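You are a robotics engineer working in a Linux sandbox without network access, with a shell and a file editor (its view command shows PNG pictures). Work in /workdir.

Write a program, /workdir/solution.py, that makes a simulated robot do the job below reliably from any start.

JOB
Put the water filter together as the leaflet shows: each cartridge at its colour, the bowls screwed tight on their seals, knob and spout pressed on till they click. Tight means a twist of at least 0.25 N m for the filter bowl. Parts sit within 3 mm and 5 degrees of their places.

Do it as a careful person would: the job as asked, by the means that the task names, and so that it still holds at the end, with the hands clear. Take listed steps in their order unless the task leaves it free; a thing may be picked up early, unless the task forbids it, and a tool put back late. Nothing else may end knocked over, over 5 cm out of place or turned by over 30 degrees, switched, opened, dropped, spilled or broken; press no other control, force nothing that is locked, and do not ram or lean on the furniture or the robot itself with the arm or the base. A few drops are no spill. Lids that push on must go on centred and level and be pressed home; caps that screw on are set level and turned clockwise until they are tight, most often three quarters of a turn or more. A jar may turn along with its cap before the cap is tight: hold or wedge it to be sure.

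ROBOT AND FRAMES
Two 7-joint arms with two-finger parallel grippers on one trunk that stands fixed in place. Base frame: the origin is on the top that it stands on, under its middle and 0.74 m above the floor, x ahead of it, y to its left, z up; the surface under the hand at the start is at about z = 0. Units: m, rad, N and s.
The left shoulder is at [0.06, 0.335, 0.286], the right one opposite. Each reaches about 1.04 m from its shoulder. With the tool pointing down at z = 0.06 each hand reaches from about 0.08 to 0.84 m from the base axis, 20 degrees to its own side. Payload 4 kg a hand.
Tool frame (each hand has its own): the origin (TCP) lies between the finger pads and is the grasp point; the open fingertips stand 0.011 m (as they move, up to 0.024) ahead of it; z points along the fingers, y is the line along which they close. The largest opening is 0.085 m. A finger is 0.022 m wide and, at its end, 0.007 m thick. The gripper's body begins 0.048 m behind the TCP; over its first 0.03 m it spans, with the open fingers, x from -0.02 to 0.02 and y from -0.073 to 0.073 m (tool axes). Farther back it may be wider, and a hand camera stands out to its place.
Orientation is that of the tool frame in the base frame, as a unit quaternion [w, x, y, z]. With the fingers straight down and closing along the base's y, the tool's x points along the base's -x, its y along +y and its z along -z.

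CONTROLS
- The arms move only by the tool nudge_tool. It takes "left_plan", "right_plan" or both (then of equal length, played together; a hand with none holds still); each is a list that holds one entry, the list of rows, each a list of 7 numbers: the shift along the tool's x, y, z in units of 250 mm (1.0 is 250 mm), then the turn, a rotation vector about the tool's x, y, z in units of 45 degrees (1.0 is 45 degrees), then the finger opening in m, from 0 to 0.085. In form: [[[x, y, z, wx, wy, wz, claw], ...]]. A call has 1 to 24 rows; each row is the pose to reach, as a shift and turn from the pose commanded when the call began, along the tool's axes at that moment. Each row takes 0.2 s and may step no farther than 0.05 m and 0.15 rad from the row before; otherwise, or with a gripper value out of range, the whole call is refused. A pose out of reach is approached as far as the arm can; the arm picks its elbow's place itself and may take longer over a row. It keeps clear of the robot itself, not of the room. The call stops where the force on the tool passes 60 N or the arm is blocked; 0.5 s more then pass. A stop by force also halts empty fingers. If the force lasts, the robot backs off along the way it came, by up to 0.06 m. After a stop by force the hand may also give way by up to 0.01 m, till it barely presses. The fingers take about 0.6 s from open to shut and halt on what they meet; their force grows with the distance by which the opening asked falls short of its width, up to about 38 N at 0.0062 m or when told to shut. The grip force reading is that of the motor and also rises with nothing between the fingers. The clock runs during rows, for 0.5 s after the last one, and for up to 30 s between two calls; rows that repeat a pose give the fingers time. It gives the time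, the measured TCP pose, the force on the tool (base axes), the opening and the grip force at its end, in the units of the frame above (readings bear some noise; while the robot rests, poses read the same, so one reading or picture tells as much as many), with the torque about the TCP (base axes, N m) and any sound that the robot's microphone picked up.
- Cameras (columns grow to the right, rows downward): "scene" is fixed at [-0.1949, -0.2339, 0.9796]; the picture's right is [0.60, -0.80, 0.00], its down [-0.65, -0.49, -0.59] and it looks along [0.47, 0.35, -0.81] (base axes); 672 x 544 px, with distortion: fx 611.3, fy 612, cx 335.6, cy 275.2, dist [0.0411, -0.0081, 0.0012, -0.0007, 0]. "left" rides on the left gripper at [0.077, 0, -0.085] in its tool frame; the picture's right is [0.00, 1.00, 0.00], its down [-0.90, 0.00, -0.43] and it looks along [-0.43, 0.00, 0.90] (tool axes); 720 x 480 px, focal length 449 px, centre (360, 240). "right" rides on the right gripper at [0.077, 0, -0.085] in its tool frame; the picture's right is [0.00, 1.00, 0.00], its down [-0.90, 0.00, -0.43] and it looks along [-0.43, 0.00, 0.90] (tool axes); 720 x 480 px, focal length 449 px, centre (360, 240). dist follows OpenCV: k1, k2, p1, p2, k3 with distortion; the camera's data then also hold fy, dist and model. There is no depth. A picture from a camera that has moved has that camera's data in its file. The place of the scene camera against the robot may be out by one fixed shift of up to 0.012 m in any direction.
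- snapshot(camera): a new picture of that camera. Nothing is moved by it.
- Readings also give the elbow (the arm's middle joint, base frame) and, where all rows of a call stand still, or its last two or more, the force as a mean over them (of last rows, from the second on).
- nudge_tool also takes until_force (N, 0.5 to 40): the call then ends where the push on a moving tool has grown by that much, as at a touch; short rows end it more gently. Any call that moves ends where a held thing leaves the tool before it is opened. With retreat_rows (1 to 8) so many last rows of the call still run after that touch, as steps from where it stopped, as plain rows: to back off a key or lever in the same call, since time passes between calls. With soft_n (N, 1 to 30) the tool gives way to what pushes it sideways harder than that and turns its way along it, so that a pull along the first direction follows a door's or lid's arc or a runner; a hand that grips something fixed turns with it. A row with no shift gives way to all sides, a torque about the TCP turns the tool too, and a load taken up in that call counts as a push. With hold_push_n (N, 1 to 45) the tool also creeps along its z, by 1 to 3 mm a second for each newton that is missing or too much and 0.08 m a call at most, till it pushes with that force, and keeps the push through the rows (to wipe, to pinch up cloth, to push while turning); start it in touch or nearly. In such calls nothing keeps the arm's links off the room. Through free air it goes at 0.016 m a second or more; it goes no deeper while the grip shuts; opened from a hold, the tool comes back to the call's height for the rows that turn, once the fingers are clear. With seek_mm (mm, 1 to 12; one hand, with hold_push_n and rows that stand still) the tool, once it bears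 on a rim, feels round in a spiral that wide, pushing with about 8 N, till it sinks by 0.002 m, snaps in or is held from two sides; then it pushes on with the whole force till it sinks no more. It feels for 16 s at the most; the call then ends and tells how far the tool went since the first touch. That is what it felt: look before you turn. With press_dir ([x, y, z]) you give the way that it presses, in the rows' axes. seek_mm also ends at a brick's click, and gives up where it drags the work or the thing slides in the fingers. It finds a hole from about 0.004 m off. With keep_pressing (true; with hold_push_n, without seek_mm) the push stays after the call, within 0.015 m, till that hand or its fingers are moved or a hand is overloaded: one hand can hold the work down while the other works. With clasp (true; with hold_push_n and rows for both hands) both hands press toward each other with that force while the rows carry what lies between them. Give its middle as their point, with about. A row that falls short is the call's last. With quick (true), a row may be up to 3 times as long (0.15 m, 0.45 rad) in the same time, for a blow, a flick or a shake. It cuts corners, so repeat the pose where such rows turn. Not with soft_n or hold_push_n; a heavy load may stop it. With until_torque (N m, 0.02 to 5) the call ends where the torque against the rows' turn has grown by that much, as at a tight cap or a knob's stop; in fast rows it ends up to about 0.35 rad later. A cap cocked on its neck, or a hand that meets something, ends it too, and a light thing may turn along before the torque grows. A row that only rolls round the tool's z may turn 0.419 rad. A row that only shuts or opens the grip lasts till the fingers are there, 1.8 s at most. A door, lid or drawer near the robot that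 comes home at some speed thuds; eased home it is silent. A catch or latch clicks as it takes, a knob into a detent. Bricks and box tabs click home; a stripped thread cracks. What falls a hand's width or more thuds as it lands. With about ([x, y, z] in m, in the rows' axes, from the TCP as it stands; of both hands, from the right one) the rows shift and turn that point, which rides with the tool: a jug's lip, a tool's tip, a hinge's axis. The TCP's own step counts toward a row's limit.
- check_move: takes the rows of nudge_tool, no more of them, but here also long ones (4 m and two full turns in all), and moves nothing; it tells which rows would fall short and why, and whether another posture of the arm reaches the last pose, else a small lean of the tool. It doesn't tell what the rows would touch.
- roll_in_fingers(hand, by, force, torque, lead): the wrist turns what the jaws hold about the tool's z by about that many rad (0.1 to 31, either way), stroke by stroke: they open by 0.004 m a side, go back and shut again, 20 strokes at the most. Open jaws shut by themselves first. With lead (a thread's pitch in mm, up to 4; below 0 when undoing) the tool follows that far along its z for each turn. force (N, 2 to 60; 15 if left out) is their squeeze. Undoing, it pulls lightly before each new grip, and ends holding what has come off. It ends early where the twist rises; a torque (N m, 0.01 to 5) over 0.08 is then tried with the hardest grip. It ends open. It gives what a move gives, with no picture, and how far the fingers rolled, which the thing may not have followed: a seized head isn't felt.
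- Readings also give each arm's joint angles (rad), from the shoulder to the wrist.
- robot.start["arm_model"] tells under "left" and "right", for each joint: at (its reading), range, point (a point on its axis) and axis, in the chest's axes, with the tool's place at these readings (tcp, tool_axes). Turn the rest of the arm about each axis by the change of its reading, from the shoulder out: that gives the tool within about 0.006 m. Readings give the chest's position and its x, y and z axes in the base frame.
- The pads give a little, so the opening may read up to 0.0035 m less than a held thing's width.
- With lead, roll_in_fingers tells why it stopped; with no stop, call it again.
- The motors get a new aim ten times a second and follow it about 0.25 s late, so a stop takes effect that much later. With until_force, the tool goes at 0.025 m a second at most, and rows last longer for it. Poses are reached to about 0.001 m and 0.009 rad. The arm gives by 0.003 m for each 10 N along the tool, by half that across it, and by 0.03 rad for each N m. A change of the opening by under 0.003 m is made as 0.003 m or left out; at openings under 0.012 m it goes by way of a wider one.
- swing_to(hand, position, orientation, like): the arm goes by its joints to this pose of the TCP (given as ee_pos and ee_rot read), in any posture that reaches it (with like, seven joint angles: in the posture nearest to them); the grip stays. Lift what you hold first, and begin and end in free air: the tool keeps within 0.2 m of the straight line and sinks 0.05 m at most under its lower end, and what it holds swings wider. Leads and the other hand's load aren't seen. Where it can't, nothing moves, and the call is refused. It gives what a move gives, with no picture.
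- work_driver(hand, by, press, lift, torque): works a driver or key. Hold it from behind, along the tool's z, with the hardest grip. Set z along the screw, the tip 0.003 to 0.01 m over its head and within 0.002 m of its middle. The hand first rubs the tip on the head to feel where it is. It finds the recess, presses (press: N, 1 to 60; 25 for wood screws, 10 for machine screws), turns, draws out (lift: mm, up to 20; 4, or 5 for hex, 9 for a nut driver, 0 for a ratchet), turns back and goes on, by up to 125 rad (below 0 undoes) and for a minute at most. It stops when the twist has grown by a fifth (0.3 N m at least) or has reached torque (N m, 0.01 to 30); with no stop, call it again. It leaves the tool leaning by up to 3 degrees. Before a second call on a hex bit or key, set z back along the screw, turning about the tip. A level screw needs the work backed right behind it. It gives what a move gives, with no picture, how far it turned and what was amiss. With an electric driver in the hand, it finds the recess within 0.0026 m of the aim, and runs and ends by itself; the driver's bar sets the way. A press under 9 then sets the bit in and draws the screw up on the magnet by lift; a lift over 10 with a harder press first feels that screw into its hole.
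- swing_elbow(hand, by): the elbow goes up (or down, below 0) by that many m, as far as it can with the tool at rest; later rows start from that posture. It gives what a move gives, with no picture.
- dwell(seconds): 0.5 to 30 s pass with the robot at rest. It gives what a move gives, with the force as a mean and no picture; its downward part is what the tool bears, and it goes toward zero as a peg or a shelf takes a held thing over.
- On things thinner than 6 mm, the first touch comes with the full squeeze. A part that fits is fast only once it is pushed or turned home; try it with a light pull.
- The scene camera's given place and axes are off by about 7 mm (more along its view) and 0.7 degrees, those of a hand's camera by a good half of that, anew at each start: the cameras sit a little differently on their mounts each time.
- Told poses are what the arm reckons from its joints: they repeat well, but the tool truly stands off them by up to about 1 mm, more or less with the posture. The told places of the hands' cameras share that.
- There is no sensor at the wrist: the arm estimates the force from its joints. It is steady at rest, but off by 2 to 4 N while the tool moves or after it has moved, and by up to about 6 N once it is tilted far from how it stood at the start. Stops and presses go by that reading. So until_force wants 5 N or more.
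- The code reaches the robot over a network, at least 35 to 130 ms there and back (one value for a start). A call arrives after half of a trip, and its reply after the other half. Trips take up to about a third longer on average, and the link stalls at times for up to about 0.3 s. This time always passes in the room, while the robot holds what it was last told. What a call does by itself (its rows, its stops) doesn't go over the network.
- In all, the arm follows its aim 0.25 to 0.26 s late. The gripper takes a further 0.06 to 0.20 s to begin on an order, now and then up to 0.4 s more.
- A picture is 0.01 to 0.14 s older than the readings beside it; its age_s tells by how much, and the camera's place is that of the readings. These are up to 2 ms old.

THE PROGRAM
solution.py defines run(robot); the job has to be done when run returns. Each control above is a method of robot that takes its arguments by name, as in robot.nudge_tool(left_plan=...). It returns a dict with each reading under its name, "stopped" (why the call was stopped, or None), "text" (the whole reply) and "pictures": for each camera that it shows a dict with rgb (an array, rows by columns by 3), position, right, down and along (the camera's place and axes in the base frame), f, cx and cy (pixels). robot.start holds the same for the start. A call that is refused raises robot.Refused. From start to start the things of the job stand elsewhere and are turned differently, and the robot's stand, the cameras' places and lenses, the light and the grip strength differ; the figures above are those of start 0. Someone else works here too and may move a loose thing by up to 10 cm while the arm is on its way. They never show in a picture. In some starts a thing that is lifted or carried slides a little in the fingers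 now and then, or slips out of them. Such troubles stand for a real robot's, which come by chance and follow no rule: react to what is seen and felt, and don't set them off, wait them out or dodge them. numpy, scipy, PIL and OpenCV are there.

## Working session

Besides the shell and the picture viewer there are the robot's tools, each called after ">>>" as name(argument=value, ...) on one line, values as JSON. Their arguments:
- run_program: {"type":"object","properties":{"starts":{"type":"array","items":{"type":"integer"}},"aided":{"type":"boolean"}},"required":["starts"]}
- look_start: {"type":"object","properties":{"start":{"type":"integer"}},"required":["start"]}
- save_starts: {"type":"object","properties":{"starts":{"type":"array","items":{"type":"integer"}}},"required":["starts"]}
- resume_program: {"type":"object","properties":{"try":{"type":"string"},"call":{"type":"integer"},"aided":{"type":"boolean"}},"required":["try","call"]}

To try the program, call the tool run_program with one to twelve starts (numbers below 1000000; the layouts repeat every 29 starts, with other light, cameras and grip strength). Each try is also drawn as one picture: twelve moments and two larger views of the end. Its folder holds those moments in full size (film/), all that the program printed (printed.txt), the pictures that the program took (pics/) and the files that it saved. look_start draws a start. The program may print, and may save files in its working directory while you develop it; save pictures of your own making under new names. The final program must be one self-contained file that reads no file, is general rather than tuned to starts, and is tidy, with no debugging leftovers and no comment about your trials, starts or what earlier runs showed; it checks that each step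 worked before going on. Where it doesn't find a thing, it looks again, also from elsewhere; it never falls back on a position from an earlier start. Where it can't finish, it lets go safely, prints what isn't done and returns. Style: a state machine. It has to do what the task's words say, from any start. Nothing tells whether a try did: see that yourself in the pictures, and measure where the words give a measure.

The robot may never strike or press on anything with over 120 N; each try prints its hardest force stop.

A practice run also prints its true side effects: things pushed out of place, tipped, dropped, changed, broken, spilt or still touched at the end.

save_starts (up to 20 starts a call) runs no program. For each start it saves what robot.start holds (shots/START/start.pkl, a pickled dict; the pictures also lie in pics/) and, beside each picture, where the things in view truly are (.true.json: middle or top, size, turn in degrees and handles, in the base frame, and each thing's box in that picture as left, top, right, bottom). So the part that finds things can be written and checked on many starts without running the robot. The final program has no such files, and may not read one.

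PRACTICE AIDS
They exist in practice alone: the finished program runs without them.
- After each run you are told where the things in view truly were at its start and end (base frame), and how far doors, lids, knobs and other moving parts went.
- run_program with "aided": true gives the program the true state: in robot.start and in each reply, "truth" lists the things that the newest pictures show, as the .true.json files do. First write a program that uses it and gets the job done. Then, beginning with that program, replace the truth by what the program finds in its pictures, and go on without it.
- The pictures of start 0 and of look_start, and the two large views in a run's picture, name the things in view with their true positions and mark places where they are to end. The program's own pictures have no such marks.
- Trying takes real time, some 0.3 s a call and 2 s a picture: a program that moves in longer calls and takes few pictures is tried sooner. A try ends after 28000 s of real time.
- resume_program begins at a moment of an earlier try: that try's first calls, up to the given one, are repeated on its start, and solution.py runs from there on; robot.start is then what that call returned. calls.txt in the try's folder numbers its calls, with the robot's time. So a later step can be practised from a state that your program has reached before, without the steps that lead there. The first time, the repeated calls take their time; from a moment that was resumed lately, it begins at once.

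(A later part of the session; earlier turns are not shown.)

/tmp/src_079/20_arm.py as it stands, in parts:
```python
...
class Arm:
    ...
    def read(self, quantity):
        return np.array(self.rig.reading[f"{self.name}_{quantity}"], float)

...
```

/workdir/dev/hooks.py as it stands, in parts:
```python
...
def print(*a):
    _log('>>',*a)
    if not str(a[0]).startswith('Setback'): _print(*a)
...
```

>>> run_program(starts=[609,610,611,612,613,614,615,616,617,618,619,620])

```text
start 609: the program ran to its end; ended at 1208 s after 571 calls; force stops 0; side effects: none; picture: runs/094_start609/film.png
truly, at the start (base frame, m): rubber seal middle [0.244, 0.319, 0.023], turned -87.0 degrees; white cartridge middle [0.453, 0.507, 0.052], turned -85.0 degrees; rubber seal middle [0.248, 0.239, 0.023], turned -87.0 degrees; green cartridge middle [0.326, 0.573, 0.052], turned 80.0 degrees; rubber seal middle [0.252, 0.16, 0.023], turned -87.0 degrees; black cartridge middle [0.177, 0.42, 0.052], turned -42.0 degrees; filter bowl middle [0.193, -0.097, 0.028], turned -83.0 degrees; filter bowl middle [0.413, -0.061, 0.028], turned 94.0 degrees; filter bowl middle [0.447, -0.258, 0.028], turned 146.0 degrees; spout middle [0.257, 0.055, 0.086], turned 3.0 degrees; tap knob middle [0.12, 0.05, 0.013], turned 103.0 degrees; leaflet middle [0.627, 0.27, 0.133], turned -97.0 degrees; parts board middle [0.249, 0.208, 0.016], turned -87.0 degrees
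truly, at the end (base frame, m): rubber seal middle [0.394, 0.328, 0.037], turned -64.0 degrees; white cartridge middle [0.394, 0.328, 0.086], turned -105.0 degrees; rubber seal middle [0.394, 0.239, 0.037], turned -90.0 degrees; green cartridge middle [0.395, 0.24, 0.086], turned 20.0 degrees; rubber seal middle [0.394, 0.152, 0.037], turned -94.0 degrees; black cartridge middle [0.395, 0.153, 0.086], turned -9.0 degrees; filter bowl middle [0.395, 0.24, 0.093], turned 159.0 degrees; filter bowl middle [0.395, 0.328, 0.093], turned -9.0 degrees; filter bowl middle [0.395, 0.152, 0.093], turned -136.0 degrees; spout middle [0.385, 0.065, 0.111], turned -90.0 degrees; tap knob middle [0.368, 0.065, 0.055], turned 69.0 degrees
The water filter is put together.

start 610: the program ran to its end; ended at 1141 s after 561 calls; force stops 0; side effects: none; picture: runs/094_start610/film.png
truly, at the start (base frame, m): rubber seal middle [0.261, 0.2, 0.023], turned -100.0 degrees; white cartridge middle [0.448, 0.344, 0.052], turned 166.0 degrees; rubber seal middle [0.247, 0.121, 0.023], turned -100.0 degrees; green cartridge middle [0.421, 0.448, 0.052], turned -64.0 degrees; rubber seal middle [0.234, 0.042, 0.023], turned -100.0 degrees; black cartridge middle [0.338, 0.38, 0.052], turned -111.0 degrees; filter bowl middle [0.242, -0.243, 0.028], turned -123.0 degrees; filter bowl middle [0.529, -0.096, 0.028], turned -104.0 degrees; filter bowl middle [0.424, -0.234, 0.028], turned -99.0 degrees; spout middle [0.216, -0.061, 0.086], turned -10.0 degrees; tap knob middle [0.119, -0.104, 0.013], turned -70.0 degrees; leaflet middle [0.637, 0.226, 0.133], turned -98.0 degrees; parts board middle [0.242, 0.09, 0.016], turned -100.0 degrees
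truly, at the end (base frame, m): rubber seal middle [0.394, 0.228, 0.037], turned -90.0 degrees; white cartridge middle [0.395, 0.228, 0.086], turned 154.0 degrees; rubber seal middle [0.394, 0.14, 0.037], turned -101.0 degrees; green cartridge middle [0.395, 0.141, 0.086], turned -108.0 degrees; rubber seal middle [0.394, 0.052, 0.037], turned -108.0 degrees; black cartridge middle [0.395, 0.052, 0.086], turned -158.0 degrees; filter bowl middle [0.395, 0.052, 0.093], turned 114.0 degrees; filter bowl middle [0.395, 0.228, 0.093], turned -57.0 degrees; filter bowl middle [0.395, 0.14, 0.093], turned 149.0 degrees; spout middle [0.385, -0.035, 0.111], turned -90.0 degrees; tap knob middle [0.368, -0.035, 0.055], turned -35.0 degrees
Setback in pick: the bowl is not where it was.
The water filter is put together.

start 611: the program ran to its end; ended at 1159 s after 549 calls; force stops 0; side effects: none; picture: runs/094_start611/film.png
truly, at the start (base frame, m): rubber seal middle [0.237, 0.281, 0.023], turned -99.0 degrees; white cartridge middle [0.369, 0.466, 0.052], turned -106.0 degrees; rubber seal middle [0.224, 0.202, 0.023], turned -99.0 degrees; green cartridge middle [0.448, 0.367, 0.052], turned -94.0 degrees; rubber seal middle [0.212, 0.123, 0.023], turned -99.0 degrees; black cartridge middle [0.282, 0.43, 0.052], turned -21.0 degrees; filter bowl middle [0.271, -0.188, 0.028], turned -38.0 degrees; filter bowl middle [0.538, -0.117, 0.028], turned 99.0 degrees; filter bowl middle [0.438, -0.242, 0.028], turned -36.0 degrees; spout middle [0.196, 0.02, 0.086], turned -9.0 degrees; tap knob middle [0.205, -0.09, 0.013], turned -5.0 degrees; leaflet middle [0.647, 0.191, 0.133], turned -83.0 degrees; parts board middle [0.219, 0.171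, 0.016], turned -99.0 degrees
truly, at the end (base frame, m): rubber seal middle [0.394, 0.278, 0.037], turned -32.0 degrees; white cartridge middle [0.394, 0.278, 0.086], turned -132.0 degrees; rubber seal middle [0.395, 0.19, 0.037], turned -98.0 degrees; green cartridge middle [0.395, 0.19, 0.086], turned -128.0 degrees; rubber seal middle [0.395, 0.103, 0.037], turned -90.0 degrees; black cartridge middle [0.394, 0.102, 0.086], turned 55.0 degrees; filter bowl middle [0.395, 0.19, 0.093], turned 101.0 degrees; filter bowl middle [0.395, 0.278, 0.093], turned -1.0 degrees; filter bowl middle [0.395, 0.102, 0.093], turned 165.0 degrees; spout middle [0.385, 0.016, 0.111], turned -92.0 degrees; tap knob middle [0.368, 0.015, 0.055], turned 20.0 degrees
The water filter is put together.

start 612: the program ran to its end; ended at 1188 s after 542 calls; force stops 0; side effects: none; picture: runs/094_start612/film.png
truly, at the start (base frame, m): rubber seal middle [0.292, 0.28, 0.023], turned -94.0 degrees; white cartridge middle [0.496, 0.353, 0.052], turned 177.0 degrees; rubber seal middle [0.286, 0.201, 0.023], turned -94.0 degrees; green cartridge middle [0.418, 0.454, 0.052], turned -77.0 degrees; rubber seal middle [0.28, 0.121, 0.023], turned -94.0 degrees; black cartridge middle [0.269, 0.413, 0.052], turned -76.0 degrees; filter bowl middle [0.153, 0.013, 0.028], turned 107.0 degrees; filter bowl middle [0.339, -0.086, 0.054], turned -117.0 degrees; filter bowl middle [0.253, -0.19, 0.028], turned -80.0 degrees; spout middle [0.272, 0.017, 0.086], turned -4.0 degrees; tap knob middle [0.191, 0.088, 0.013], turned 166.0 degrees; leaflet middle [0.654, 0.239, 0.133], turned -87.0 degrees; parts board middle [0.284, 0.169, 0.016], turned -94.0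 degrees
truly, at the end (base frame, m): rubber seal middle [0.395, 0.278, 0.037], turned 135.0 degrees; white cartridge middle [0.394, 0.278, 0.086], turned 167.0 degrees; rubber seal middle [0.396, 0.189, 0.037], turned -117.0 degrees; green cartridge middle [0.396, 0.19, 0.086], turned -122.0 degrees; rubber seal middle [0.395, 0.101, 0.037], turned -136.0 degrees; black cartridge middle [0.394, 0.102, 0.086], turned 0.0 degrees; filter bowl middle [0.395, 0.278, 0.093], turned -3.0 degrees; filter bowl middle [0.395, 0.19, 0.093], turned -94.0 degrees; filter bowl middle [0.395, 0.102, 0.093], turned 130.0 degrees; spout middle [0.385, 0.015, 0.111], turned -90.0 degrees; tap knob middle [0.368, 0.015, 0.055], turned 147.0 degrees
The water filter is put together.

start 613: the program ran to its end; ended at 1157 s after 551 calls; force stops 0; side effects: none; picture: runs/094_start613/film.png
truly, at the start (base frame, m): rubber seal middle [0.255, 0.221, 0.023], turned -87.0 degrees; white cartridge middle [0.52, 0.372, 0.052], turned 16.0 degrees; rubber seal middle [0.26, 0.141, 0.023], turned -87.0 degrees; green cartridge middle [0.303, 0.307, 0.052], turned 174.0 degrees; rubber seal middle [0.264, 0.061, 0.023], turned -87.0 degrees; black cartridge middle [0.26, 0.366, 0.052], turned 123.0 degrees; filter bowl middle [0.12, -0.209, 0.028], turned 136.0 degrees; filter bowl middle [0.407, -0.248, 0.028], turned -108.0 degrees; filter bowl middle [0.461, -0.369, 0.028], turned 42.0 degrees; spout middle [0.27, -0.043, 0.086], turned 3.0 degrees; tap knob middle [0.307, -0.206, 0.013], turned 106.0 degrees; leaflet middle [0.603, 0.069, 0.133], turned -97.0 degrees; parts board middle [0.262, 0.109, 0.016], turned -87.0 degrees
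truly, at the end (base frame, m): rubber seal middle [0.395, 0.002, 0.037], turned -105.0 degrees; white cartridge middle [0.394, 0.178, 0.086], turned -11.0 degrees; rubber seal middle [0.396, 0.177, 0.037], turned -116.0 degrees; green cartridge middle [0.395, 0.09, 0.086], turned -127.0 degrees; rubber seal middle [0.396, 0.09, 0.037], turned -124.0 degrees; black cartridge middle [0.395, 0.002, 0.086], turned -162.0 degrees; filter bowl middle [0.395, 0.09, 0.093], turned 159.0 degrees; filter bowl middle [0.395, 0.178, 0.093], turned 144.0 degrees; filter bowl middle [0.395, 0.002, 0.093], turned -156.0 degrees; spout middle [0.385, -0.085, 0.111], turned -90.0 degrees; tap knob middle [0.368, -0.085, 0.055], turned 121.0 degrees
The water filter is put together.

start 614: the program ran to its end; ended at 1486 s after 600 calls; force stops 0; side effects: none; picture: runs/094_start614/film.png
truly, at the start (base frame, m): rubber seal middle [0.271, 0.286, 0.023], turned -95.0 degrees; white cartridge middle [0.505, 0.273, 0.052], turned 111.0 degrees; rubber seal middle [0.264, 0.207, 0.023], turned -95.0 degrees; green cartridge middle [0.37, 0.518, 0.052], turned -95.0 degrees; rubber seal middle [0.257, 0.127, 0.023], turned -95.0 degrees; black cartridge middle [0.352, 0.343, 0.052], turned -20.0 degrees; filter bowl middle [0.167, -0.168, 0.028], turned 8.0 degrees; filter bowl middle [0.485, -0.14, 0.028], turned -33.0 degrees; filter bowl middle [0.341, -0.212, 0.028], turned -72.0 degrees; spout middle [0.248, 0.023, 0.086], turned -5.0 degrees; tap knob middle [0.282, -0.074, 0.013], turned -175.0 degrees; leaflet middle [0.665, 0.073, 0.133], turned -88.0 degrees; parts board middle [0.261, 0.175, 0.016], turned -95.0 degrees
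truly, at the end (base frame, m): rubber seal middle [0.394, 0.052, 0.037], turned -102.0 degrees; white cartridge middle [0.395, 0.228, 0.086], turned 101.0 degrees; rubber seal middle [0.395, 0.229, 0.037], turned -168.0 degrees; green cartridge middle [0.396, 0.14, 0.086], turned -150.0 degrees; rubber seal middle [0.395, 0.14, 0.037], turned -136.0 degrees; black cartridge middle [0.396, 0.052, 0.086], turned -111.0 degrees; filter bowl middle [0.395, 0.052, 0.093], turned 130.0 degrees; filter bowl middle [0.395, 0.228, 0.093], turned -3.0 degrees; filter bowl middle [0.395, 0.14, 0.093], turned 145.0 degrees; spout middle [0.385, -0.035, 0.111], turned -90.0 degrees; tap knob middle [0.368, -0.035, 0.055], turned -111.0 degrees
The bowl at the white neck is not tight; its top stands -0.0004 m high.
Setback in pick: the fingers closed to 0.018 m, which is not the knob.
The water filter is put together.

start 615: the program ran to its end; ended at 1186 s after 557 calls; force stops 0; side effects: none; picture: runs/094_start615/film.png
truly, at the start (base frame, m): rubber seal middle [0.19, 0.288, 0.023], turned -85.0 degrees; white cartridge middle [0.322, 0.459, 0.052], turned 26.0 degrees; rubber seal middle [0.197, 0.208, 0.023], turned -85.0 degrees; green cartridge middle [0.392, 0.544, 0.052], turned -153.0 degrees; rubber seal middle [0.205, 0.128, 0.023], turned -85.0 degrees; black cartridge middle [0.241, 0.379, 0.052], turned 33.0 degrees; filter bowl middle [0.07, -0.171, 0.028], turned 171.0 degrees; filter bowl middle [0.437, -0.146, 0.028], turned 107.0 degrees; filter bowl middle [0.498, -0.262, 0.028], turned -174.0 degrees; spout middle [0.215, 0.024, 0.086], turned 5.0 degrees; tap knob middle [0.099, 0.01, 0.013], turned 119.0 degrees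; leaflet middle [0.568, 0.175, 0.133], turned -78.0 degrees; parts board middle [0.2, 0.176, 0.016], turned -85.0 degrees
truly, at the end (base frame, m): rubber seal middle [0.345, 0.052, 0.037], turned -104.0 degrees; white cartridge middle [0.344, 0.228, 0.086], turned -7.0 degrees; rubber seal middle [0.344, 0.228, 0.037], turned -71.0 degrees; green cartridge middle [0.346, 0.14, 0.086], turned 147.0 degrees; rubber seal middle [0.345, 0.14, 0.037], turned -72.0 degrees; black cartridge middle [0.344, 0.052, 0.086], turned 61.0 degrees; filter bowl middle [0.345, 0.14, 0.093], turned -178.0 degrees; filter bowl middle [0.345, 0.228, 0.093], turned -22.0 degrees; filter bowl middle [0.345, 0.052, 0.093], turned -119.0 degrees; spout middle [0.335, -0.035, 0.111], turned -90.0 degrees; tap knob middle [0.318, -0.035, 0.055], turned 30.0 degrees
The water filter is put together.

start 616: the program ran to its end; ended at 6792 s after 3683 calls; force stops 0; side effects: none; picture: runs/094_start616/film.png
truly, at the start (base frame, m): rubber seal middle [0.199, 0.261, 0.023], turned -73.0 degrees; white cartridge middle [0.376, 0.329, 0.052], turned -126.0 degrees; rubber seal middle [0.223, 0.185, 0.023], turned -73.0 degrees; green cartridge middle [0.306, 0.456, 0.052], turned -162.0 degrees; rubber seal middle [0.246, 0.108, 0.023], turned -73.0 degrees; black cartridge middle [0.107, 0.252, 0.052], turned -118.0 degrees; filter bowl middle [0.221, -0.154, 0.028], turned 71.0 degrees; filter bowl middle [0.526, -0.27, 0.028], turned 55.0 degrees; filter bowl middle [0.39, -0.273, 0.028], turned -12.0 degrees; spout middle [0.277, 0.009, 0.086], turned 17.0 degrees; tap knob middle [0.181, -0.068, 0.013], turned -82.0 degrees; leaflet middle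 [0.629, 0.124, 0.133], turned -79.0 degrees; parts board middle [0.232, 0.154, 0.016], turned -73.0 degrees
truly, at the end (base frame, m): rubber seal middle [0.395, 0.14, 0.037], turned -68.0 degrees; white cartridge middle [0.394, 0.228, 0.086], turned -142.0 degrees; rubber seal middle [0.394, 0.228, 0.037], turned -74.0 degrees; green cartridge middle [0.395, 0.14, 0.086], turned 144.0 degrees; rubber seal middle [0.394, 0.052, 0.037], turned -97.0 degrees; black cartridge middle [0.396, 0.052, 0.086], turned -162.0 degrees; filter bowl middle [0.395, 0.228, 0.093], turned -34.0 degrees; filter bowl middle [0.395, 0.052, 0.093], turned -152.0 degrees; filter bowl middle [0.395, 0.14, 0.093], turned -169.0 degrees; spout middle [0.154, -0.012, 0.086], turned -8.0 degrees; tap knob middle [0.368, -0.035, 0.055], turned -60.0 degrees
Setback in pick: the fingers met something on their way to the seal.
Setback in pick: the fingers met something on their way to the seal.
Setback in pick: the part slipped out of the right hand.
Setback in examine: the pictures of the spout don't agree.
Setback in examine: the pictures of the spout don't agree.
Setback in examine: the pictures of the spout don't agree.
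Setback in pick: the fingers closed to 0.000 m, which is not the spout.
Setback in examine: the pictures of the spout don't agree.
Setback in examine: the pictures of the spout don't agree.
Setback in examine: the pictures of the spout don't agree.
Setback in examine: the pictures of the spout don't agree.
Setback in examine: the pictures of the spout don't agree.
Not done: spout.

start 617: the program ran to its end; ended at 1323 s after 665 calls; force stops 0; side effects: none; picture: runs/094_start617/film.png
truly, at the start (base frame, m): rubber seal middle [0.214, 0.263, 0.023], turned -85.0 degrees; white cartridge middle [0.383, 0.316, 0.052], turned -134.0 degrees; rubber seal middle [0.221, 0.184, 0.023], turned -85.0 degrees; green cartridge middle [0.409, 0.404, 0.052], turned 55.0 degrees; rubber seal middle [0.229, 0.104, 0.023], turned -85.0 degrees; black cartridge middle [0.31, 0.386, 0.052], turned 16.0 degrees; filter bowl middle [0.266, -0.226, 0.028], turned -54.0 degrees; filter bowl middle [0.467, -0.219, 0.028], turned -97.0 degrees; filter bowl middle [0.364, -0.365, 0.028], turned -116.0 degrees; spout middle [0.238, 0.0, 0.086], turned 5.0 degrees; tap knob middle [0.287, -0.044, 0.013], turned -3.0 degrees; leaflet middle [0.598, 0.138, 0.133], turned -78.0 degrees; parts board middle [0.224, 0.152, 0.016], turned -85.0 degrees
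truly, at the end (base frame, m): rubber seal middle [0.395, 0.052, 0.037], turned -101.0 degrees; white cartridge middle [0.395, 0.228, 0.086], turned -143.0 degrees; rubber seal middle [0.396, 0.228, 0.037], turned -134.0 degrees; green cartridge middle [0.395, 0.14, 0.086], turned 18.0 degrees; rubber seal middle [0.394, 0.14, 0.037], turned -71.0 degrees; black cartridge middle [0.395, 0.052, 0.086], turned 62.0 degrees; filter bowl middle [0.395, 0.14, 0.093], turned 114.0 degrees; filter bowl middle [0.395, 0.228, 0.093], turned 147.0 degrees; filter bowl middle [0.395, 0.052, 0.093], turned 156.0 degrees; spout middle [0.385, -0.035, 0.111], turned -90.0 degrees; tap knob middle [0.368, -0.035, 0.055], turned 9.0 degrees
The water filter is put together.

start 618: the program ran to its end; ended at 1180 s after 619 calls; force stops 0; side effects: none; picture: runs/094_start618/film.png
truly, at the start (base frame, m): rubber seal middle [0.255, 0.276, 0.023], turned -90.0 degrees; white cartridge middle [0.611, 0.362, 0.052], turned -112.0 degrees; green cartridge middle [0.461, 0.436, 0.052], turned -164.0 degrees; black cartridge middle [0.279, 0.388, 0.052], turned 0.0 degrees; filter bowl middle [0.15, -0.103, 0.028], turned 130.0 degrees; filter bowl middle [0.399, -0.17, 0.028], turned -57.0 degrees; filter bowl middle [0.394, -0.346, 0.028], turned -2.0 degrees; spout middle [0.256, 0.012, 0.086], turned 0.0 degrees; tap knob middle [0.251, -0.146, 0.013], turned -50.0 degrees; leaflet middle [0.647, 0.103, 0.133], turned -86.0 degrees; parts board middle [0.256, 0.164, 0.016], turned -90.0 degrees
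truly, at the end (base frame, m): rubber seal middle [0.395, 0.14, 0.037], turned -83.0 degrees; white cartridge middle [0.396, 0.228, 0.086], turned -159.0 degrees; rubber seal middle [0.394, 0.228, 0.037], turned -86.0 degrees; green cartridge middle [0.396, 0.14, 0.086], turned 149.0 degrees; rubber seal middle [0.395, 0.053, 0.037], turned -161.0 degrees; black cartridge middle [0.395, 0.052, 0.086], turned 86.0 degrees; filter bowl middle [0.395, 0.14, 0.093], turned 82.0 degrees; filter bowl middle [0.395, 0.228, 0.093], turned -38.0 degrees; filter bowl middle [0.395, 0.052, 0.093], turned -178.0 degrees; spout middle [0.385, -0.034, 0.111], turned -91.0 degrees; tap knob middle [0.368, -0.035, 0.055], turned -32.0 degrees
Setback in bring: the part slipped out of the left hand.
Setback in check: the seal at the green neck does not sit right.
The water filter is put together.

start 619: the program ran to its end; ended at 1328 s after 686 calls; force stops 0; side effects: none; picture: runs/094_start619/film.png
truly, at the start (base frame, m): rubber seal middle [0.23, 0.405, 0.023], turned -102.0 degrees; white cartridge middle [0.465, 0.551, 0.052], turned -169.0 degrees; rubber seal middle [0.214, 0.327, 0.023], turned -102.0 degrees; green cartridge middle [0.262, 0.571, 0.052], turned 123.0 degrees; rubber seal middle [0.198, 0.248, 0.023], turned -102.0 degrees; black cartridge middle [0.354, 0.477, 0.052], turned -3.0 degrees; filter bowl middle [0.284, -0.051, 0.028], turned -167.0 degrees; filter bowl middle [0.417, 0.009, 0.028], turned 138.0 degrees; filter bowl middle [0.283, -0.21, 0.028], turned 158.0 degrees; spout middle [0.177, 0.146, 0.086], turned -12.0 degrees; tap knob middle [0.126, 0.06, 0.013], turned -144.0 degrees; leaflet middle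 [0.592, 0.135, 0.133], turned -90.0 degrees; parts board middle [0.207, 0.295, 0.016], turned -102.0 degrees
truly, at the end (base frame, m): rubber seal middle [0.344, 0.151, 0.037], turned -115.0 degrees; white cartridge middle [0.345, 0.328, 0.086], turned 155.0 degrees; rubber seal middle [0.345, 0.327, 0.037], turned -34.0 degrees; green cartridge middle [0.345, 0.24, 0.086], turned -16.0 degrees; rubber seal middle [0.344, 0.24, 0.037], turned -90.0 degrees; black cartridge middle [0.345, 0.152, 0.086], turned 41.0 degrees; filter bowl middle [0.345, 0.24, 0.093], turned -159.0 degrees; filter bowl middle [0.345, 0.328, 0.093], turned -6.0 degrees; filter bowl middle [0.345, 0.152, 0.093], turned -146.0 degrees; spout middle [0.335, 0.065, 0.111], turned -90.0 degrees; tap knob middle [0.318, 0.065, 0.055], turned -131.0 degrees
Setback in bring: the part slipped out of the left hand.
Setback in pick: the part slipped out of the left hand.
The water filter is put together.

start 620: the program ran to its end; ended at 1271 s after 622 calls; force stops 0; side effects: none; picture: runs/094_start620/film.png
truly, at the start (base frame, m): rubber seal middle [0.209, 0.298, 0.023], turned -90.0 degrees; white cartridge middle [0.325, 0.389, 0.052], turned 162.0 degrees; rubber seal middle [0.209, 0.218, 0.023], turned -90.0 degrees; green cartridge middle [0.397, 0.516, 0.052], turned 84.0 degrees; rubber seal middle [0.209, 0.138, 0.023], turned -90.0 degrees; black cartridge middle [0.211, 0.443, 0.052], turned 120.0 degrees; filter bowl middle [0.242, -0.136, 0.028], turned 130.0 degrees; filter bowl middle [0.458, -0.264, 0.028], turned 42.0 degrees; filter bowl middle [0.281, -0.275, 0.028], turned 117.0 degrees; spout middle [0.209, 0.034, 0.086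], turned 0.0 degrees; tap knob middle [0.258, -0.045, 0.013], turned -63.0 degrees; leaflet middle [0.571, 0.075, 0.133], turned -95.0 degrees; parts board middle [0.209, 0.186, 0.016], turned -90.0 degrees
truly, at the end (base frame, m): 
Setback in pick: the part slipped out of the left hand.
The water filter is put together.
```

```bash
cd /workdir; cmp solution.py dev/final_094.py && echo same; ls runs/094_start616/pics | grep -c png; ls runs/094_start616/pics | grep png | head -130 | tr '\n' ' '
```

```text
same
843
000_left.png 000_right.png 000_scene.png 005_left.png 010_right.png 018_left.png 024_left.png 027_left.png 034_right.png 037_right.png 041_right.png 044_right.png 048_right.png 052_right.png 056_right.png 058_right.png 062_right.png 067_right.png 076_left.png 079_left.png 082_left.png 087_left.png 090_left.png 093_left.png 1002_left.png 1005_left.png 1008_left.png 1013_right.png 1016_right.png 1019_right.png 1025_left.png 102_right.png 1030_left.png 1038_right.png 1042_right.png 1045_right.png 1052_left.png 1055_left.png 1061_left.png 1065_left.png 1069_left.png 1072_left.png 1075_left.png 1078_left.png 1082_left.png 1089_right.png 1094_left.png 1099_left.png 1105_right.png 1110_left.png 1113_left.png 1118_right.png 1123_left.png 1127_right.png 1132_left.png 1135_left.png 1141_right.png 1144_right.png 1146_right.png 1149_right.png 1152_right.png 1155_right.png 1162_left.png 1165_left.png 1168_left.png 1171_left.png 1174_left.png 1181_right.png 1185_right.png 1188_right.png 1191_right.png 1194_right.png 1197_right.png 1200_right.png 1203_right.png 1206_right.png 1209_right.png 120_left.png 1212_right.png 1215_right.png 1219_right.png 1225_left.png 1228_left.png 1234_right.png 1239_right.png 1244_right.png 1249_left.png 124_left.png 1251_left.png 1256_right.png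 1259_right.png 1263_right.png 1270_left.png 1274_left.png 1279_right.png 1284_left.png 1288_left.png 1291_left.png 1295_left.png 1302_right.png 1309_right.png 1312_right.png 1315_right.png 1319_right.png 131_right.png 1322_right.png 1327_left.png 1334_right.png 1337_right.png 1340_right.png 1343_right.png 1351_left.png 1354_left.png 1357_left.png 1360_left.png 1364_left.png 1367_left.png 1370_left.png 1373_left.png 1378_right.png 1381_right.png 1384_right.png 1387_right.png 1393_left.png 1398_right.png 139_right.png 1402_right.png 1405_right.png 1408_right.png 1414_left.png 
```

View /workdir/runs/094_start616/film.png

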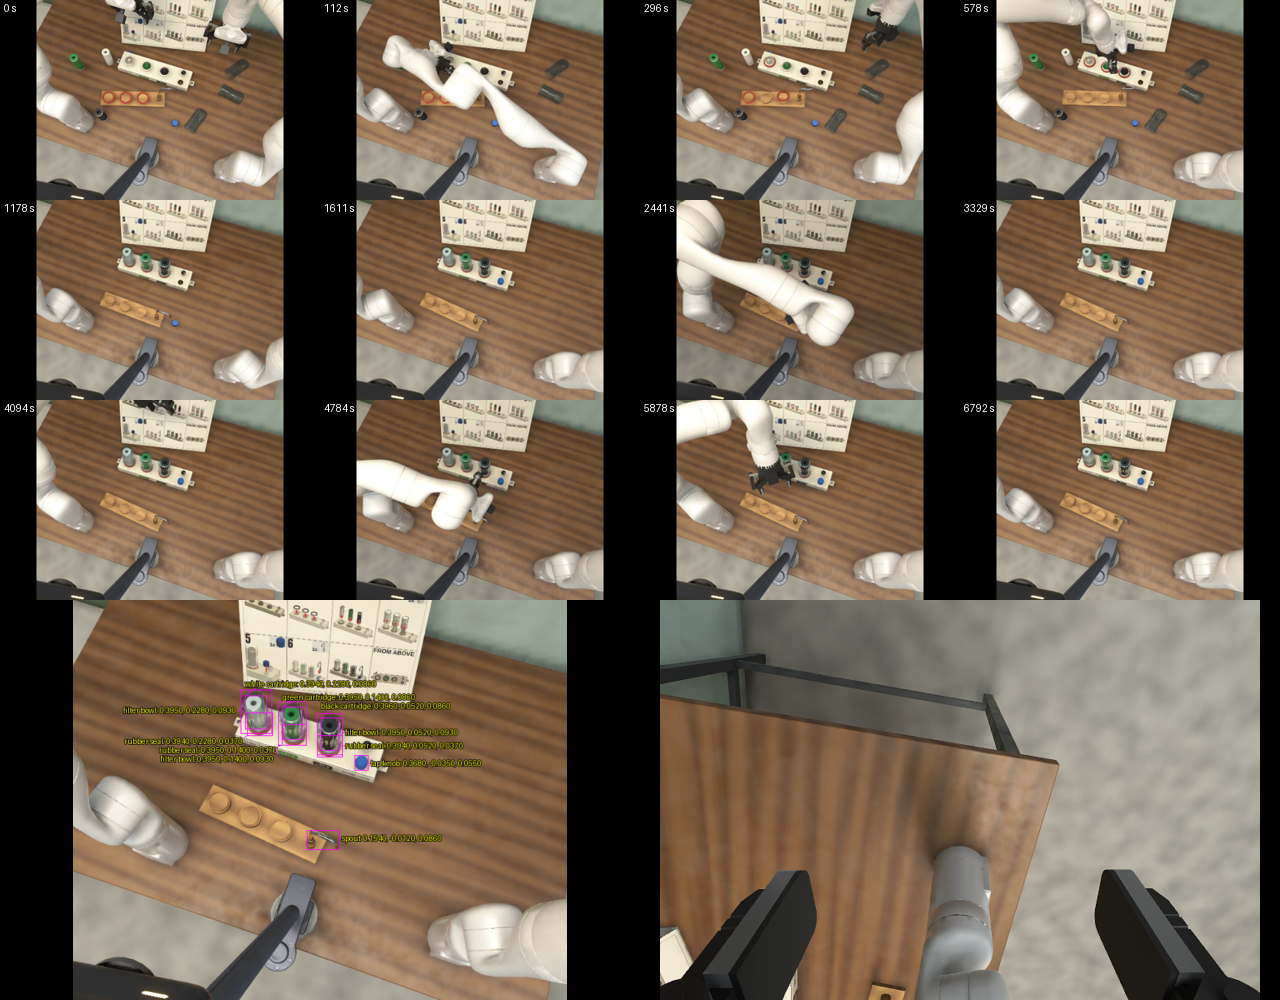

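View /workdir/runs/094_start620/film.png

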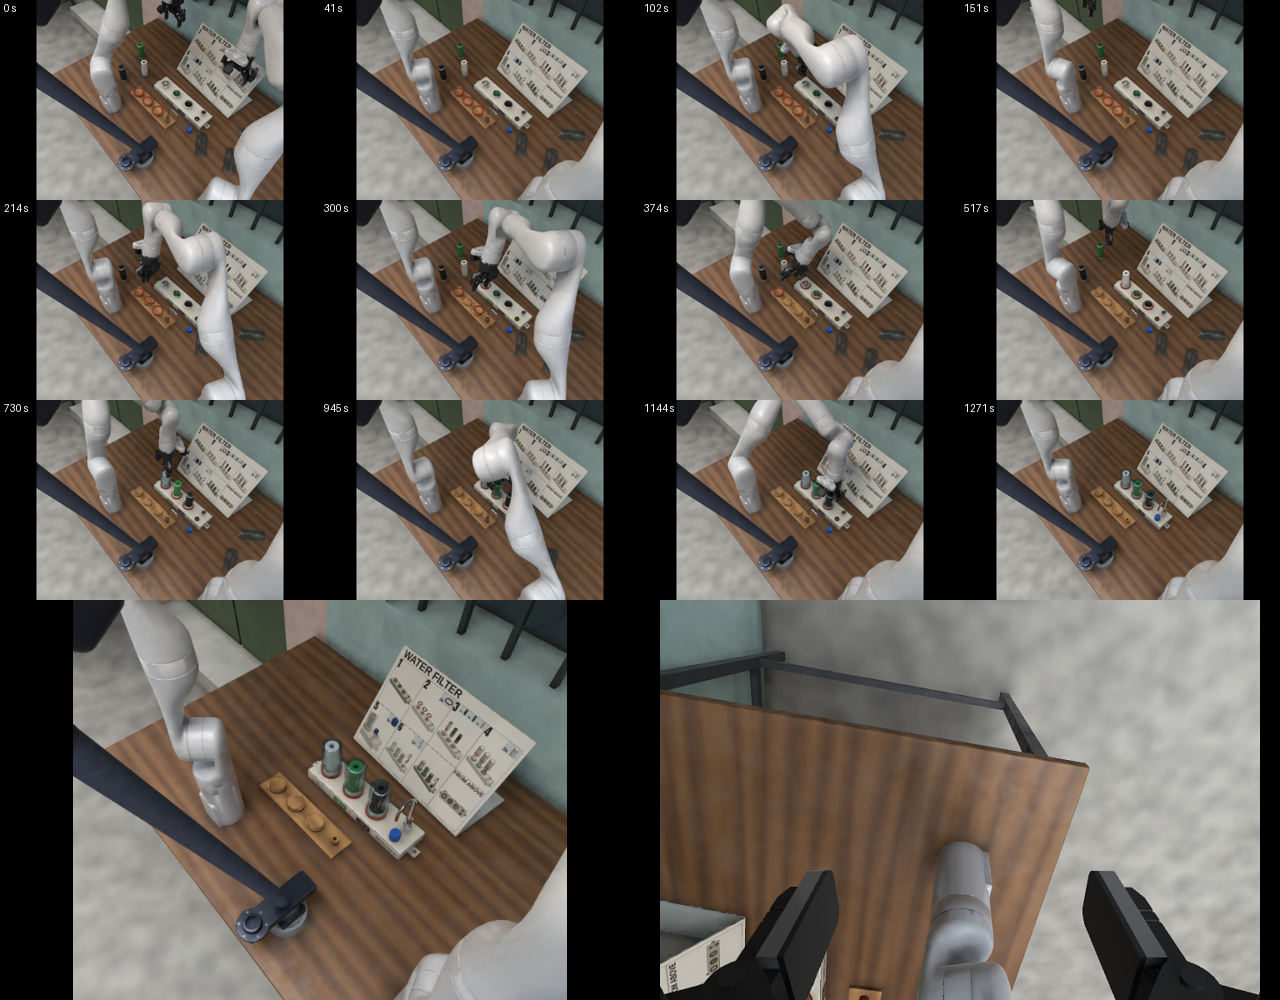

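```bash
cd /workdir; python - <<'EOF'
import glob,os,re,cv2,numpy as np,json
fs=sorted(glob.glob('runs/094_start616/pics/*.png'),key=lambda f:int(os.path.basename(f).split('_')[0]))
names=[os.path.basename(f)[:-4] for f in fs]
print(' '.join(n for n in names if 280<int(n.split('_')[0])<760))
print(open(fs[30][:-4]+'.json').read()[:600])
EOF
sed -n '300,310p' runs/094_start616/calls.txt; grep -n "roll_in" runs/094_start616/calls.txt
```

```text
283_right 286_right 289_right 299_right 314_left 317_left 320_left 323_left 331_right 349_left 352_left 355_left 366_left 376_left 379_left 382_left 385_left 394_left 405_left 408_left 411_left 414_left 423_left 434_left 437_left 440_left 447_right 457_right 470_left 473_left 476_left 480_left 489_left 521_right 524_right 527_right 538_right 567_right 570_right 573_right 583_right 609_right 612_right 620_left 629_left 640_left 655_left 658_left 661_left 665_left 669_left 672_left 675_left 679_left 681_left 684_left 686_left 689_left 692_left 695_left 698_left 701_left 704_left 713_right 718_left 721_left 724_left 728_left 731_left 738_right 741_right 746_left 750_left 753_left
{"position": [0.3263, 0.1089, 0.2503], "right": [-0.0008, -1.0, -0.0029], "down": [-0.8809, -0.0007, 0.4734], "along": [-0.4733, 0.0029, -0.8809], "f": 448.7, "cx": 360.0, "cy": 240.0, "age_s": 0.052}
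300 530.0 s nudge_tool
301 531.0 s nudge_tool
302 532.0 s nudge_tool
303 533.1 s nudge_tool
304 536.0 s swing_to
305 538.8 s swing_to
306 541.5 s swing_to
307 544.5 s swing_to
308 546.9 s swing_to
309 549.4 s swing_to
310 549.5 s snapshot
459:459 811.4 s roll_in_fingers
460:460 851.8 s roll_in_fingers
505:505 968.4 s roll_in_fingers
506:506 1008.8 s roll_in_fingers
546:546 1117.1 s roll_in_fingers
547:547 1157.7 s roll_in_fingers
```

```bash
cd /workdir; cat src/45_finding.py | sed -n 44,351p
```

```text
def find_leaflet(views, head):
    """The leaflet stands behind the head and faces it."""
    x, y, yaw = np.meshgrid(np.arange(-0.16, 0.25, 0.015), np.arange(0.14, 0.36, 0.012), np.arange(-0.5, 0.51, 0.06))
    frames = head @ pose(np.column_stack([x.ravel(), y.ravel(), 0 * x.ravel()]), spin(yaw.ravel()))
    match, shown = pooled(views, "grey", LEAFLET_EDGES, frames, 0.012, head_solids(head)[:1])
    best = np.argmax(match * shown / (shown + 0.3))
    stages = [(LEAFLET_EDGES, "grey", reach) for reach in (0.02, 0.01)]
    return fit(views, stages, frames[best], FLAT_PLAY)[0] if match[best] > 0.5 and shown[best] > 0.3 else None


def fit_board(views, board, solids=(), reach=0.004):
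    stages = [(BOARD_EDGES, None, close) for close in (0.016, 0.008, 0.004, 0.002, 0.0015) if close <= reach]
    return fit(views, stages, board, [reach, reach / 2, 0.0, 0.0, 0.0, 5 * reach], solids)


def hangs(view, board, height):
    """Whether a view shows the board lifted by that much at its holder, and not flat."""
    lifted = board @ pose(BOARD_END, lean(-height / norm(HOLDER - BOARD_END))) @ pose(-BOARD_END)
    return fit_board([view], lifted)[1] > max(fit_board([view], board)[1] + 0.15, 0.55)


def find_board(views, seals):
    """The board lies under the row of seals, and its edges tell at which end the holder is."""
    found = []
    for first, second in itertools.permutations([origin(seal) * [1, 1, 0] for seal in seals], 2):
        for a, b in itertools.combinations(BOSSES, 2):
            if abs(norm(second - first) - norm(b - a)) < 0.006:
                board = pose(first, spin(heading(second - first))) @ pose(-a)
                held = sum(min(norm(origin(inverse(board) @ seal)[:2] - boss[:2]) for boss in BOSSES) < 0.006
                           for seal in seals)
                board, share = fit_board(views, board, reach=0.008)
                found.append((held + share, board))
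    return max(found, key=lambda item: item[0], default=(0.0, None))[1]


def guesses(view, kind, floors, solids):
    """Rough poses in which a part would explain what the view shows, the likeliest first."""
    clear = view.clear(solids)
    scale = view.focal / view.camera[2, 3]
    mask = (view.layers[kind.layer] > 0.5).astype(np.uint8)
    wide = cv2.distanceTransform(mask, cv2.DIST_L2, 3) > 0.05 * scale
    mask[(cv2.distanceTransform(1 - wide.astype(np.uint8), cv2.DIST_L2, 3) < 0.055 * scale) | (clear == 0)] = 0
    nearness = cv2.distanceTransform(1 - mask, cv2.DIST_L2, 3) / scale
    step = max(round(kind.gap * scale), 2)
    seeds = step * np.argwhere(nearness[::step, ::step] < (kind.radius if kind is SEAL else 0.002))[:, ::-1]
    covered = np.where(clear > 0, ramp(nearness, 0.004, 0.0), 0.6).astype(np.float32)
    frames = []
    for rest in (raised(rest, floor) for floor in floors for rest in kind.rests):
        shifts = view.at_height(seeds, carry(rest, kind.middle)[2]) * [1, 1, 0]
        cover = sample(covered, view.project(carry(rest, kind.core) + shifts[:, None])).mean(axis=1)
        frames.append(shifted(rest, shifts[cover > 0.55]))
    frames = np.concatenate(frames)
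    frames = frames[::len(frames) // 12000 + 1]
    if len(frames):
        match, shown = contrast(view, clear, kind.layer, kind.rough, frames, 1.25 * kind.gap)
        merit = match / np.maximum(shown, 0.7)
        while merit.max() > 0.3:
            best = frames[merit.argmax()]
            near = norm(carry(frames, kind.middle) - carry(best, kind.middle)) < max(kind.radius, 0.025)
            merit[near & (np.abs(slant(frames) - slant(best)) < 1.0)] = 0.0
            yield best


def creep(seeds, points, merit, count):
    """Random poses that bring one of the points onto a seed creep toward the best merit in ever smaller steps."""
    if not len(seeds):
        return np.zeros((0, 4, 4))
    chance = np.random.default_rng(0)
    frames = pose(chance.choice(seeds, count), turn(2 * chance.normal(size=(count, 3))))
    frames = frames @ pose(-chance.choice(points, count))
    for width in np.geomspace(0.014, 0.002, 12):
        frames = frames[np.argsort(-merit(frames, width))[:round(50 * count * width ** 2)]]
        steps = 0.6 * width * np.linspace(0.0, 1.0, 40)[:, None] * chance.normal(size=(len(frames), 40, 6))
        tries = frames[:, None] @ pose(steps[..., :3], turn(steps[..., 3:] * [20, 20, 40]))
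        frames = tries[np.arange(len(tries)), merit(tries, width).argmax(axis=1)]
    return frames


def propped(views, kind, props):
    """Rough poses of a cartridge or a bowl that leans on the props, from as much of it as shows against the table."""
    core = kind.core - kind.middle
    rings = np.linspace(-1.0, 1.0, 6)[:, None, None] * kind.middle + kind.radius * axis(SPINS[::3], 0)
    signs = [(2 * view.layers[kind.layer] - 1) * view.clear(props) for view in views]

    def merit(frames, width):
        flat, match = frames.reshape(-1, 4, 4), 0.0
        for view, sign in zip(views, signs):
            _, pixels, normals, lengths = trace(view, kind.rough, flat @ pose(-kind.middle))
            step = normals * ((0.002 + width) * view.focal / norm(origin(flat) - origin(view.camera)))[:, None, None]
            edge = np.minimum(sample(sign, pixels - step), -sample(sign, pixels + step))
            match += np.sum(lengths * edge, axis=1) / (lengths.sum(axis=1) + 1e-9) / len(views)
        gaps = [clearance(carry(flat, half), -0.003, [TABLE] + props) for half in rings.reshape(2, -1, 3)]
        return (match - 0.3 * ramp(np.abs(gaps), 0.005, 0.005 + 3 * width).sum(axis=0)).reshape(frames.shape[:-2])

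    seeds = np.concatenate([view.at_height(6 * np.argwhere(cv2.erode(sign, np.ones((13, 13)))[::6, ::6] > 0)[:, ::-1],
                                           height) for view, sign in zip(views, signs)
                            for height in np.arange(0.015, 0.09, 0.01)])
    shown = np.min([sample(sign, view.project(seeds)) for view, sign in zip(views, signs)], axis=0) >= 0
    near = np.abs(clearance(seeds[:, None], 0.0, props, care=0.1) - 0.045) < 0.04
    frames = creep(seeds[shown & near], core, merit, 20000)
    return list(frames[merit(frames, 0.002) > 0.12] @ pose(-kind.middle))


def tumbled(views, solids, bearers):
    """Rough poses of a spout that leans on the bearers, from its streak in all the views."""
    line, reach = SPOUT.outline[0].middles - SPOUT.middle, 0.03
    streaks = [(view.layers["streak"] * view.clear(solids) > 0.5).astype(np.uint8) for view in views]
    maps = [ramp(cv2.distanceTransform(1 - streak, cv2.DIST_L2, 3), reach * view.focal / view.camera[2, 3], 0.0)
            for view, streak in zip(views, streaks)]

    def misses(points):
        return reach * (1 - np.array([sample(near, view.project(points)) for view, near in zip(views, maps)]))

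    def merit(frames, width):
        points = carry(frames, line)
        unborne = ramp(np.abs(clearance(points, 0.004, bearers)), 0.003, 0.003 + 3 * width)
        return np.exp(-misses(points) / width).mean(axis=(0, -1)) - 0.2 * unborne - ramp(slant(frames), 2.0, 2.5)

    pixels = 3 * np.argwhere(streaks[0][::3, ::3])[:, ::-1]
    seeds = np.concatenate([views[0].at_height(pixels, height) for height in np.arange(0.004, 0.16, 0.004)])
    return list(creep(seeds[misses(seeds).max(axis=0) < 0.001], line, merit, 60000) @ pose(-SPOUT.middle))


def fit_about(views, stages, frame, pivot, play, solids=()):
    """Fits a part whose play is given along and about the axes of another frame, the pivot."""
    to_part = inverse(pivot) @ frame

    def placed(outline):
        def seen(eyes):
            points, outward, stretch = outline(carry(inverse(to_part), eyes))
            return carry(to_part, points), outward @ to_part[:3, :3].T, stretch @ to_part[:3, :3].T
        return seen

    stages = [([placed(outline) for outline in outlines], layer, reach) for outlines, layer, reach in stages]
    pivot, share = fit(views, stages, pivot, play, solids)
    return pivot @ to_part, share


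def refit(views, kind, frame, reach, solids=(), resting=False):
    """Fits a part near a pose. One that is resting can only shift and turn on what bears it."""
    play = [reach, reach, 0.0, 0.0, 0.0, 0.2] if resting else [reach] * 3 + [20 * reach] * 3
    return fit_about(views, kind.stages(reach), frame, pose(carry(frame, kind.middle)), play, solids)


def offset_from(view, kind, frame, solids):
    """How far sideways of a frame a close view shows the resting part; None if it isn't thereabouts."""
    middle, play = carry(frame, kind.middle), [0.004, 0.004, 0.001, 0.0, 0.0, 0.2]
    seen, share = fit_about([view], kind.stages(0.004), frame, pose(middle), play, solids)
    near = share > 0.3 and norm((origin(seen) - origin(frame))[:2]) < 0.005
    return (carry(seen, kind.middle) - middle) * [1, 1, 0] if near else None


def sits(view, kind, home, solids):
    """Whether a view shows the part at its place on the head."""
    if kind is SEAL:
        askew, share = refit([view], kind, raised(home, 0.01), 0.007, solids)
        if share > 0.5 and apart(askew, home)[0] > 0.008:
            return False
        frame, share = refit([view], kind, home, 0.003, solids)
    else:
        stages = [(kind.details, None, reach) for reach in (0.003, 0.002, 0.001)]
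        frame, share = fit([view], stages, home, [0.002, 0.002, 0.0003, 0.02, 0.02, 0.1 * (kind is SPOUT)], solids)
    distance, angle = apart(frame, home)
    return share > 0.5 and distance < 0.0045 and (angle if kind is SPOUT else slant(frame)) < 0.1


def fit_in_hand(views, tool, kind, frame, taken):
    """Where a held part truly is. Since the hand took it, at the pose taken, it may have slid down and swung."""
    play = [0.003, 0.002, 0.003, 0.2, 0.15, 0.1] if kind is SEAL else [0.003, 0.0004, 0.003, 0.008, 0.06, 0.008]
    was_up = tool[:3, :3] @ taken[2, :3]
    ups = unit([UP, UP + was_up, was_up]) if was_up[2] < 0.9 else [UP]
    tries = [(tool, 0.0015, 0.0)]
    for (slide, up), swing in itertools.product([(0, UP), *itertools.product((1, 2, 3), ups)], range(-2, 3)):
        pivot = shifted(tool, -0.008 * slide * up) @ pose(axes=lean(0.12 * swing))
        tries.append((pivot, 0.007, 0.05 + 0.03 * (slide + abs(swing))))
    best, merit = frame, 0.35
    for pivot, reach, doubt in tries:
        held, share = fit_about(views, kind.stages(reach), pivot @ inverse(tool) @ frame, pivot, play)
        if share - doubt > merit:
            best, merit = held, share - doubt
    return best


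def in_sight(view, kind, frame, solids):
    return contrast(view, view.clear(solids), kind.layer, kind.outline, frame[None], kind.gap)[1][0]


def likeness(views, kind, frame, solids):
    """How much of a part's outline at that pose has its colour inside and not outside, from 0 to 1."""
    match, shown = np.hstack([contrast(view, view.clear(solids), kind.layer, kind.outline, frame[None], kind.gap)
                              for view in views])
    return float(match.sum() / max(shown.sum(), 1e-6) * min(shown.max() / 0.75, 1.0))


def right_shade(views, kind, frame, solids):
    """One if a white or black cartridge looks as it should, nil if not, and between if no view tells.

    Light and shade make their sides much alike, but only the black one is darker than its own collars.
    """
    if kind not in (CARTRIDGES["white"], CARTRIDGES["black"]):
        return 1.0
    around = axis(spin(np.arange(16) * np.pi / 8), 0)
    heights = np.array([0.025, 0.04, 0.052, 0.064, 0.079, 0.002, 0.005, 0.008, 0.096, 0.099, 0.102])
    points, sides, collars = carry(frame, heights[:, None, None] * UP + kind.radius * around), [], []
    for view in views:
        pixels = view.project(points)
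        facing = np.sum(around @ frame[:3, :3].T * unit(origin(view.camera) - points), axis=-1) > 0.25
        light, shown = sample(view.light, pixels), facing & (sample(view.clear(solids), pixels) > 0.99)
        if shown[:5].sum() > 3 and shown[5:].any():
            sides.append(np.median(light[:5][shown[:5]]))
            collars.append(max(np.median(ring[seen]) for ring, seen in zip(light[5:], shown[5:]) if seen.any()))
    if not sides:
        return 0.65
    ringed = np.mean(collars) - np.mean(sides) > 0.55
    return float(ringed if kind is CARTRIDGES["black"] else not ringed and np.mean(sides) > -0.5)


def turned_over(kind, frame):
    return frame @ pose(kind.length * UP, np.diag([1.0, -1.0, -1.0]))


def hollowness(views, frame):
    """Above nil if the end of a knob at that frame shows a dark hole, below if it is plain, nil if it is hidden."""
    around, votes = KNOB.radius * axis(spin(np.arange(16) * np.pi / 8), 0), []
    for view in views:
        inner, outer = (view.project(carry(frame, share * around)) for share in (0.12, 0.75))
        if sample(view.clear(), outer).min() > 0.99 and axis(frame) @ unit(origin(frame) - origin(view.camera)) > 0.25:
            votes.append(np.median(sample(view.light, outer)) - np.median(sample(view.light, inner)) - 0.2)
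    return float(np.clip(np.mean(votes), -0.2, 0.2)) if votes else 0.0


def leans(kind, frame):
    return kind in CYLINDERS and abs(math.sin(2 * slant(frame))) > 0.3


def appraise_leaning(views, kind, frame, solids):
    """What a part leans on lies behind it: its edges are sought there too, its colour only against the table."""
    hiding = [solid for solid in solids if clearance(carry(frame, kind.core), kind.radius, [solid]) > 0.025]
    views = [view for view in views if in_sight(view, kind, frame, hiding) > 0.3]
    if not views:
        return 0.0, frame
    for reach in (0.014, 0.005):
        frame, share = refit(views, kind, frame, reach, hiding)
    match, shown = pooled(views, kind.layer, kind.outline, frame[None], kind.gap, solids)
    merit = (0.6 * share + 0.4 * match[0] * min(shown[0] / 0.5, 1.0)) * (1.0 if len(views) > 1 else 0.65)
    return merit * right_shade(views, kind, frame, hiding), frame


def appraise(views, kind, frame, solids, resting=True):
    """Fits a part near a pose; returns how well edges and colour bear it out, from 0 to 1, and its frame.

    A colourless part stands out only against the table.
    """
    if leans(kind, frame):
        return appraise_leaning(views, kind, frame, solids)
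    views = [view for view in views if in_sight(view, kind, frame, solids) > 0.3]
    if not views:
        return 0.0, frame
    frame, merit = refit(views, kind, frame, 0.007, solids, resting and kind is not SEAL)
    if kind.layer not in ("grey", "streak") or kind.lowest(frame) < BOARD_TOP:
        merit += (likeness(views, kind, frame, solids) - merit) * (0.45 if kind in (BOWL, SPOUT) else 0.6)
    if kind is KNOB:
        merit += 0.25 * (hollowness(views, frame) - hollowness(views, turned_over(kind, frame)))
    return merit * right_shade(views, kind, frame, solids), frame


def same_pose(kind, a, b):
    if kind is SPOUT:
        return norm(carry(a, kind.core) - carry(b, kind.core)).max() < 0.008
    return norm(carry(a, kind.middle) - carry(b, kind.middle)) < 0.004 and abs(axis(a) @ axis(b)) > 0.98


def candidates(views, kind, starts, solids):
    """The appraisals of a part at rough poses, either way round where its ends differ, the best first."""
    found, tried = [], []
    for start in starts:
        if not any(same_pose(kind, start, other) for other in tried):
            ends = [start, turned_over(kind, start)] if kind in (BOWL, KNOB) else [start]
            found += [appraise(views, kind, end, solids) for end in ends]
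            tried += [start, found[-1][1]]
    return sorted(found, key=lambda item: -item[0])


def or_leaning(views, kind, merit, frame, solids):
    """An appraisal of a part that rests flat, unless the views fit much better with one that leans on something."""
    if sum(in_sight(view, kind, frame, solids) > 0.3 for view in views) < 2:
        return merit, frame
    leaning = appraise(views, kind, frame, solids, resting=False)
    askew = kind is SPOUT and slant(frame) > 0.3 and carry(frame, kind.middle)[2] > 0.01
    return leaning if leaning[0] > merit + 0.12 * (not askew) else (merit, frame)


def rough_poses(views, kind, solids, floor=0.0):
    floors = (floor, SHOULDER, DECK) if kind is SEAL else (floor,)
    return [guess for view in views for guess in itertools.islice(guesses(view, kind, floors, solids), 8)]


def measure(views, kind, frame, solids):
    """The merit and the pose of a part near a frame, and whether the views leave no doubt which way round it is."""
    near = [guess for guess in rough_poses(views, kind, solids)
            if norm(carry(guess, kind.middle) - carry(frame, kind.middle)) < 0.02 + kind.length / 4]
    found = candidates(views, kind, [frame] + near, solids)
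    merit, frame = found[0]
    rivals = [rival for rival, other in found if axis(other) @ axis(frame) < 0.8]
    sure = kind not in (BOWL, KNOB) or all(rival < merit - 0.04 for rival in rivals)
    return (*or_leaning(views, kind, merit, frame, solids), sure)
```

```bash
cd /workdir; cat > dev/mont.py <<'EOF'
import sys,cv2,numpy as np
d=sys.argv[1]; ims=[]
for n in sys.argv[2:]:
    im=cv2.resize(cv2.imread('/workdir/runs/%s/pics/%s.png'%(d,n)),(720,480)); cv2.putText(im,n,(3,28),0,1,(0,255,255),2); ims.append(im)
n=4 if len(ims)>9 else 3 if len(ims)>4 else 2
while len(ims)%n: ims.append(0*ims[0])
m=np.vstack([np.hstack(ims[i:i+n]) for i in range(0,len(ims),n)])
cv2.imwrite('/workdir/view/m.png',cv2.resize(m,None,fx=2.1/n,fy=2.1/n,interpolation=cv2.INTER_AREA))
EOF
python dev/mont.py 094_start616 366_left 376_left 382_left 385_left 394_left 405_left 411_left 414_left 423_left 434_left 437_left 440_left 447_right 457_right 470_left 476_left 489_left 521_right 538_right 567_right
```

```text
(no output)
```

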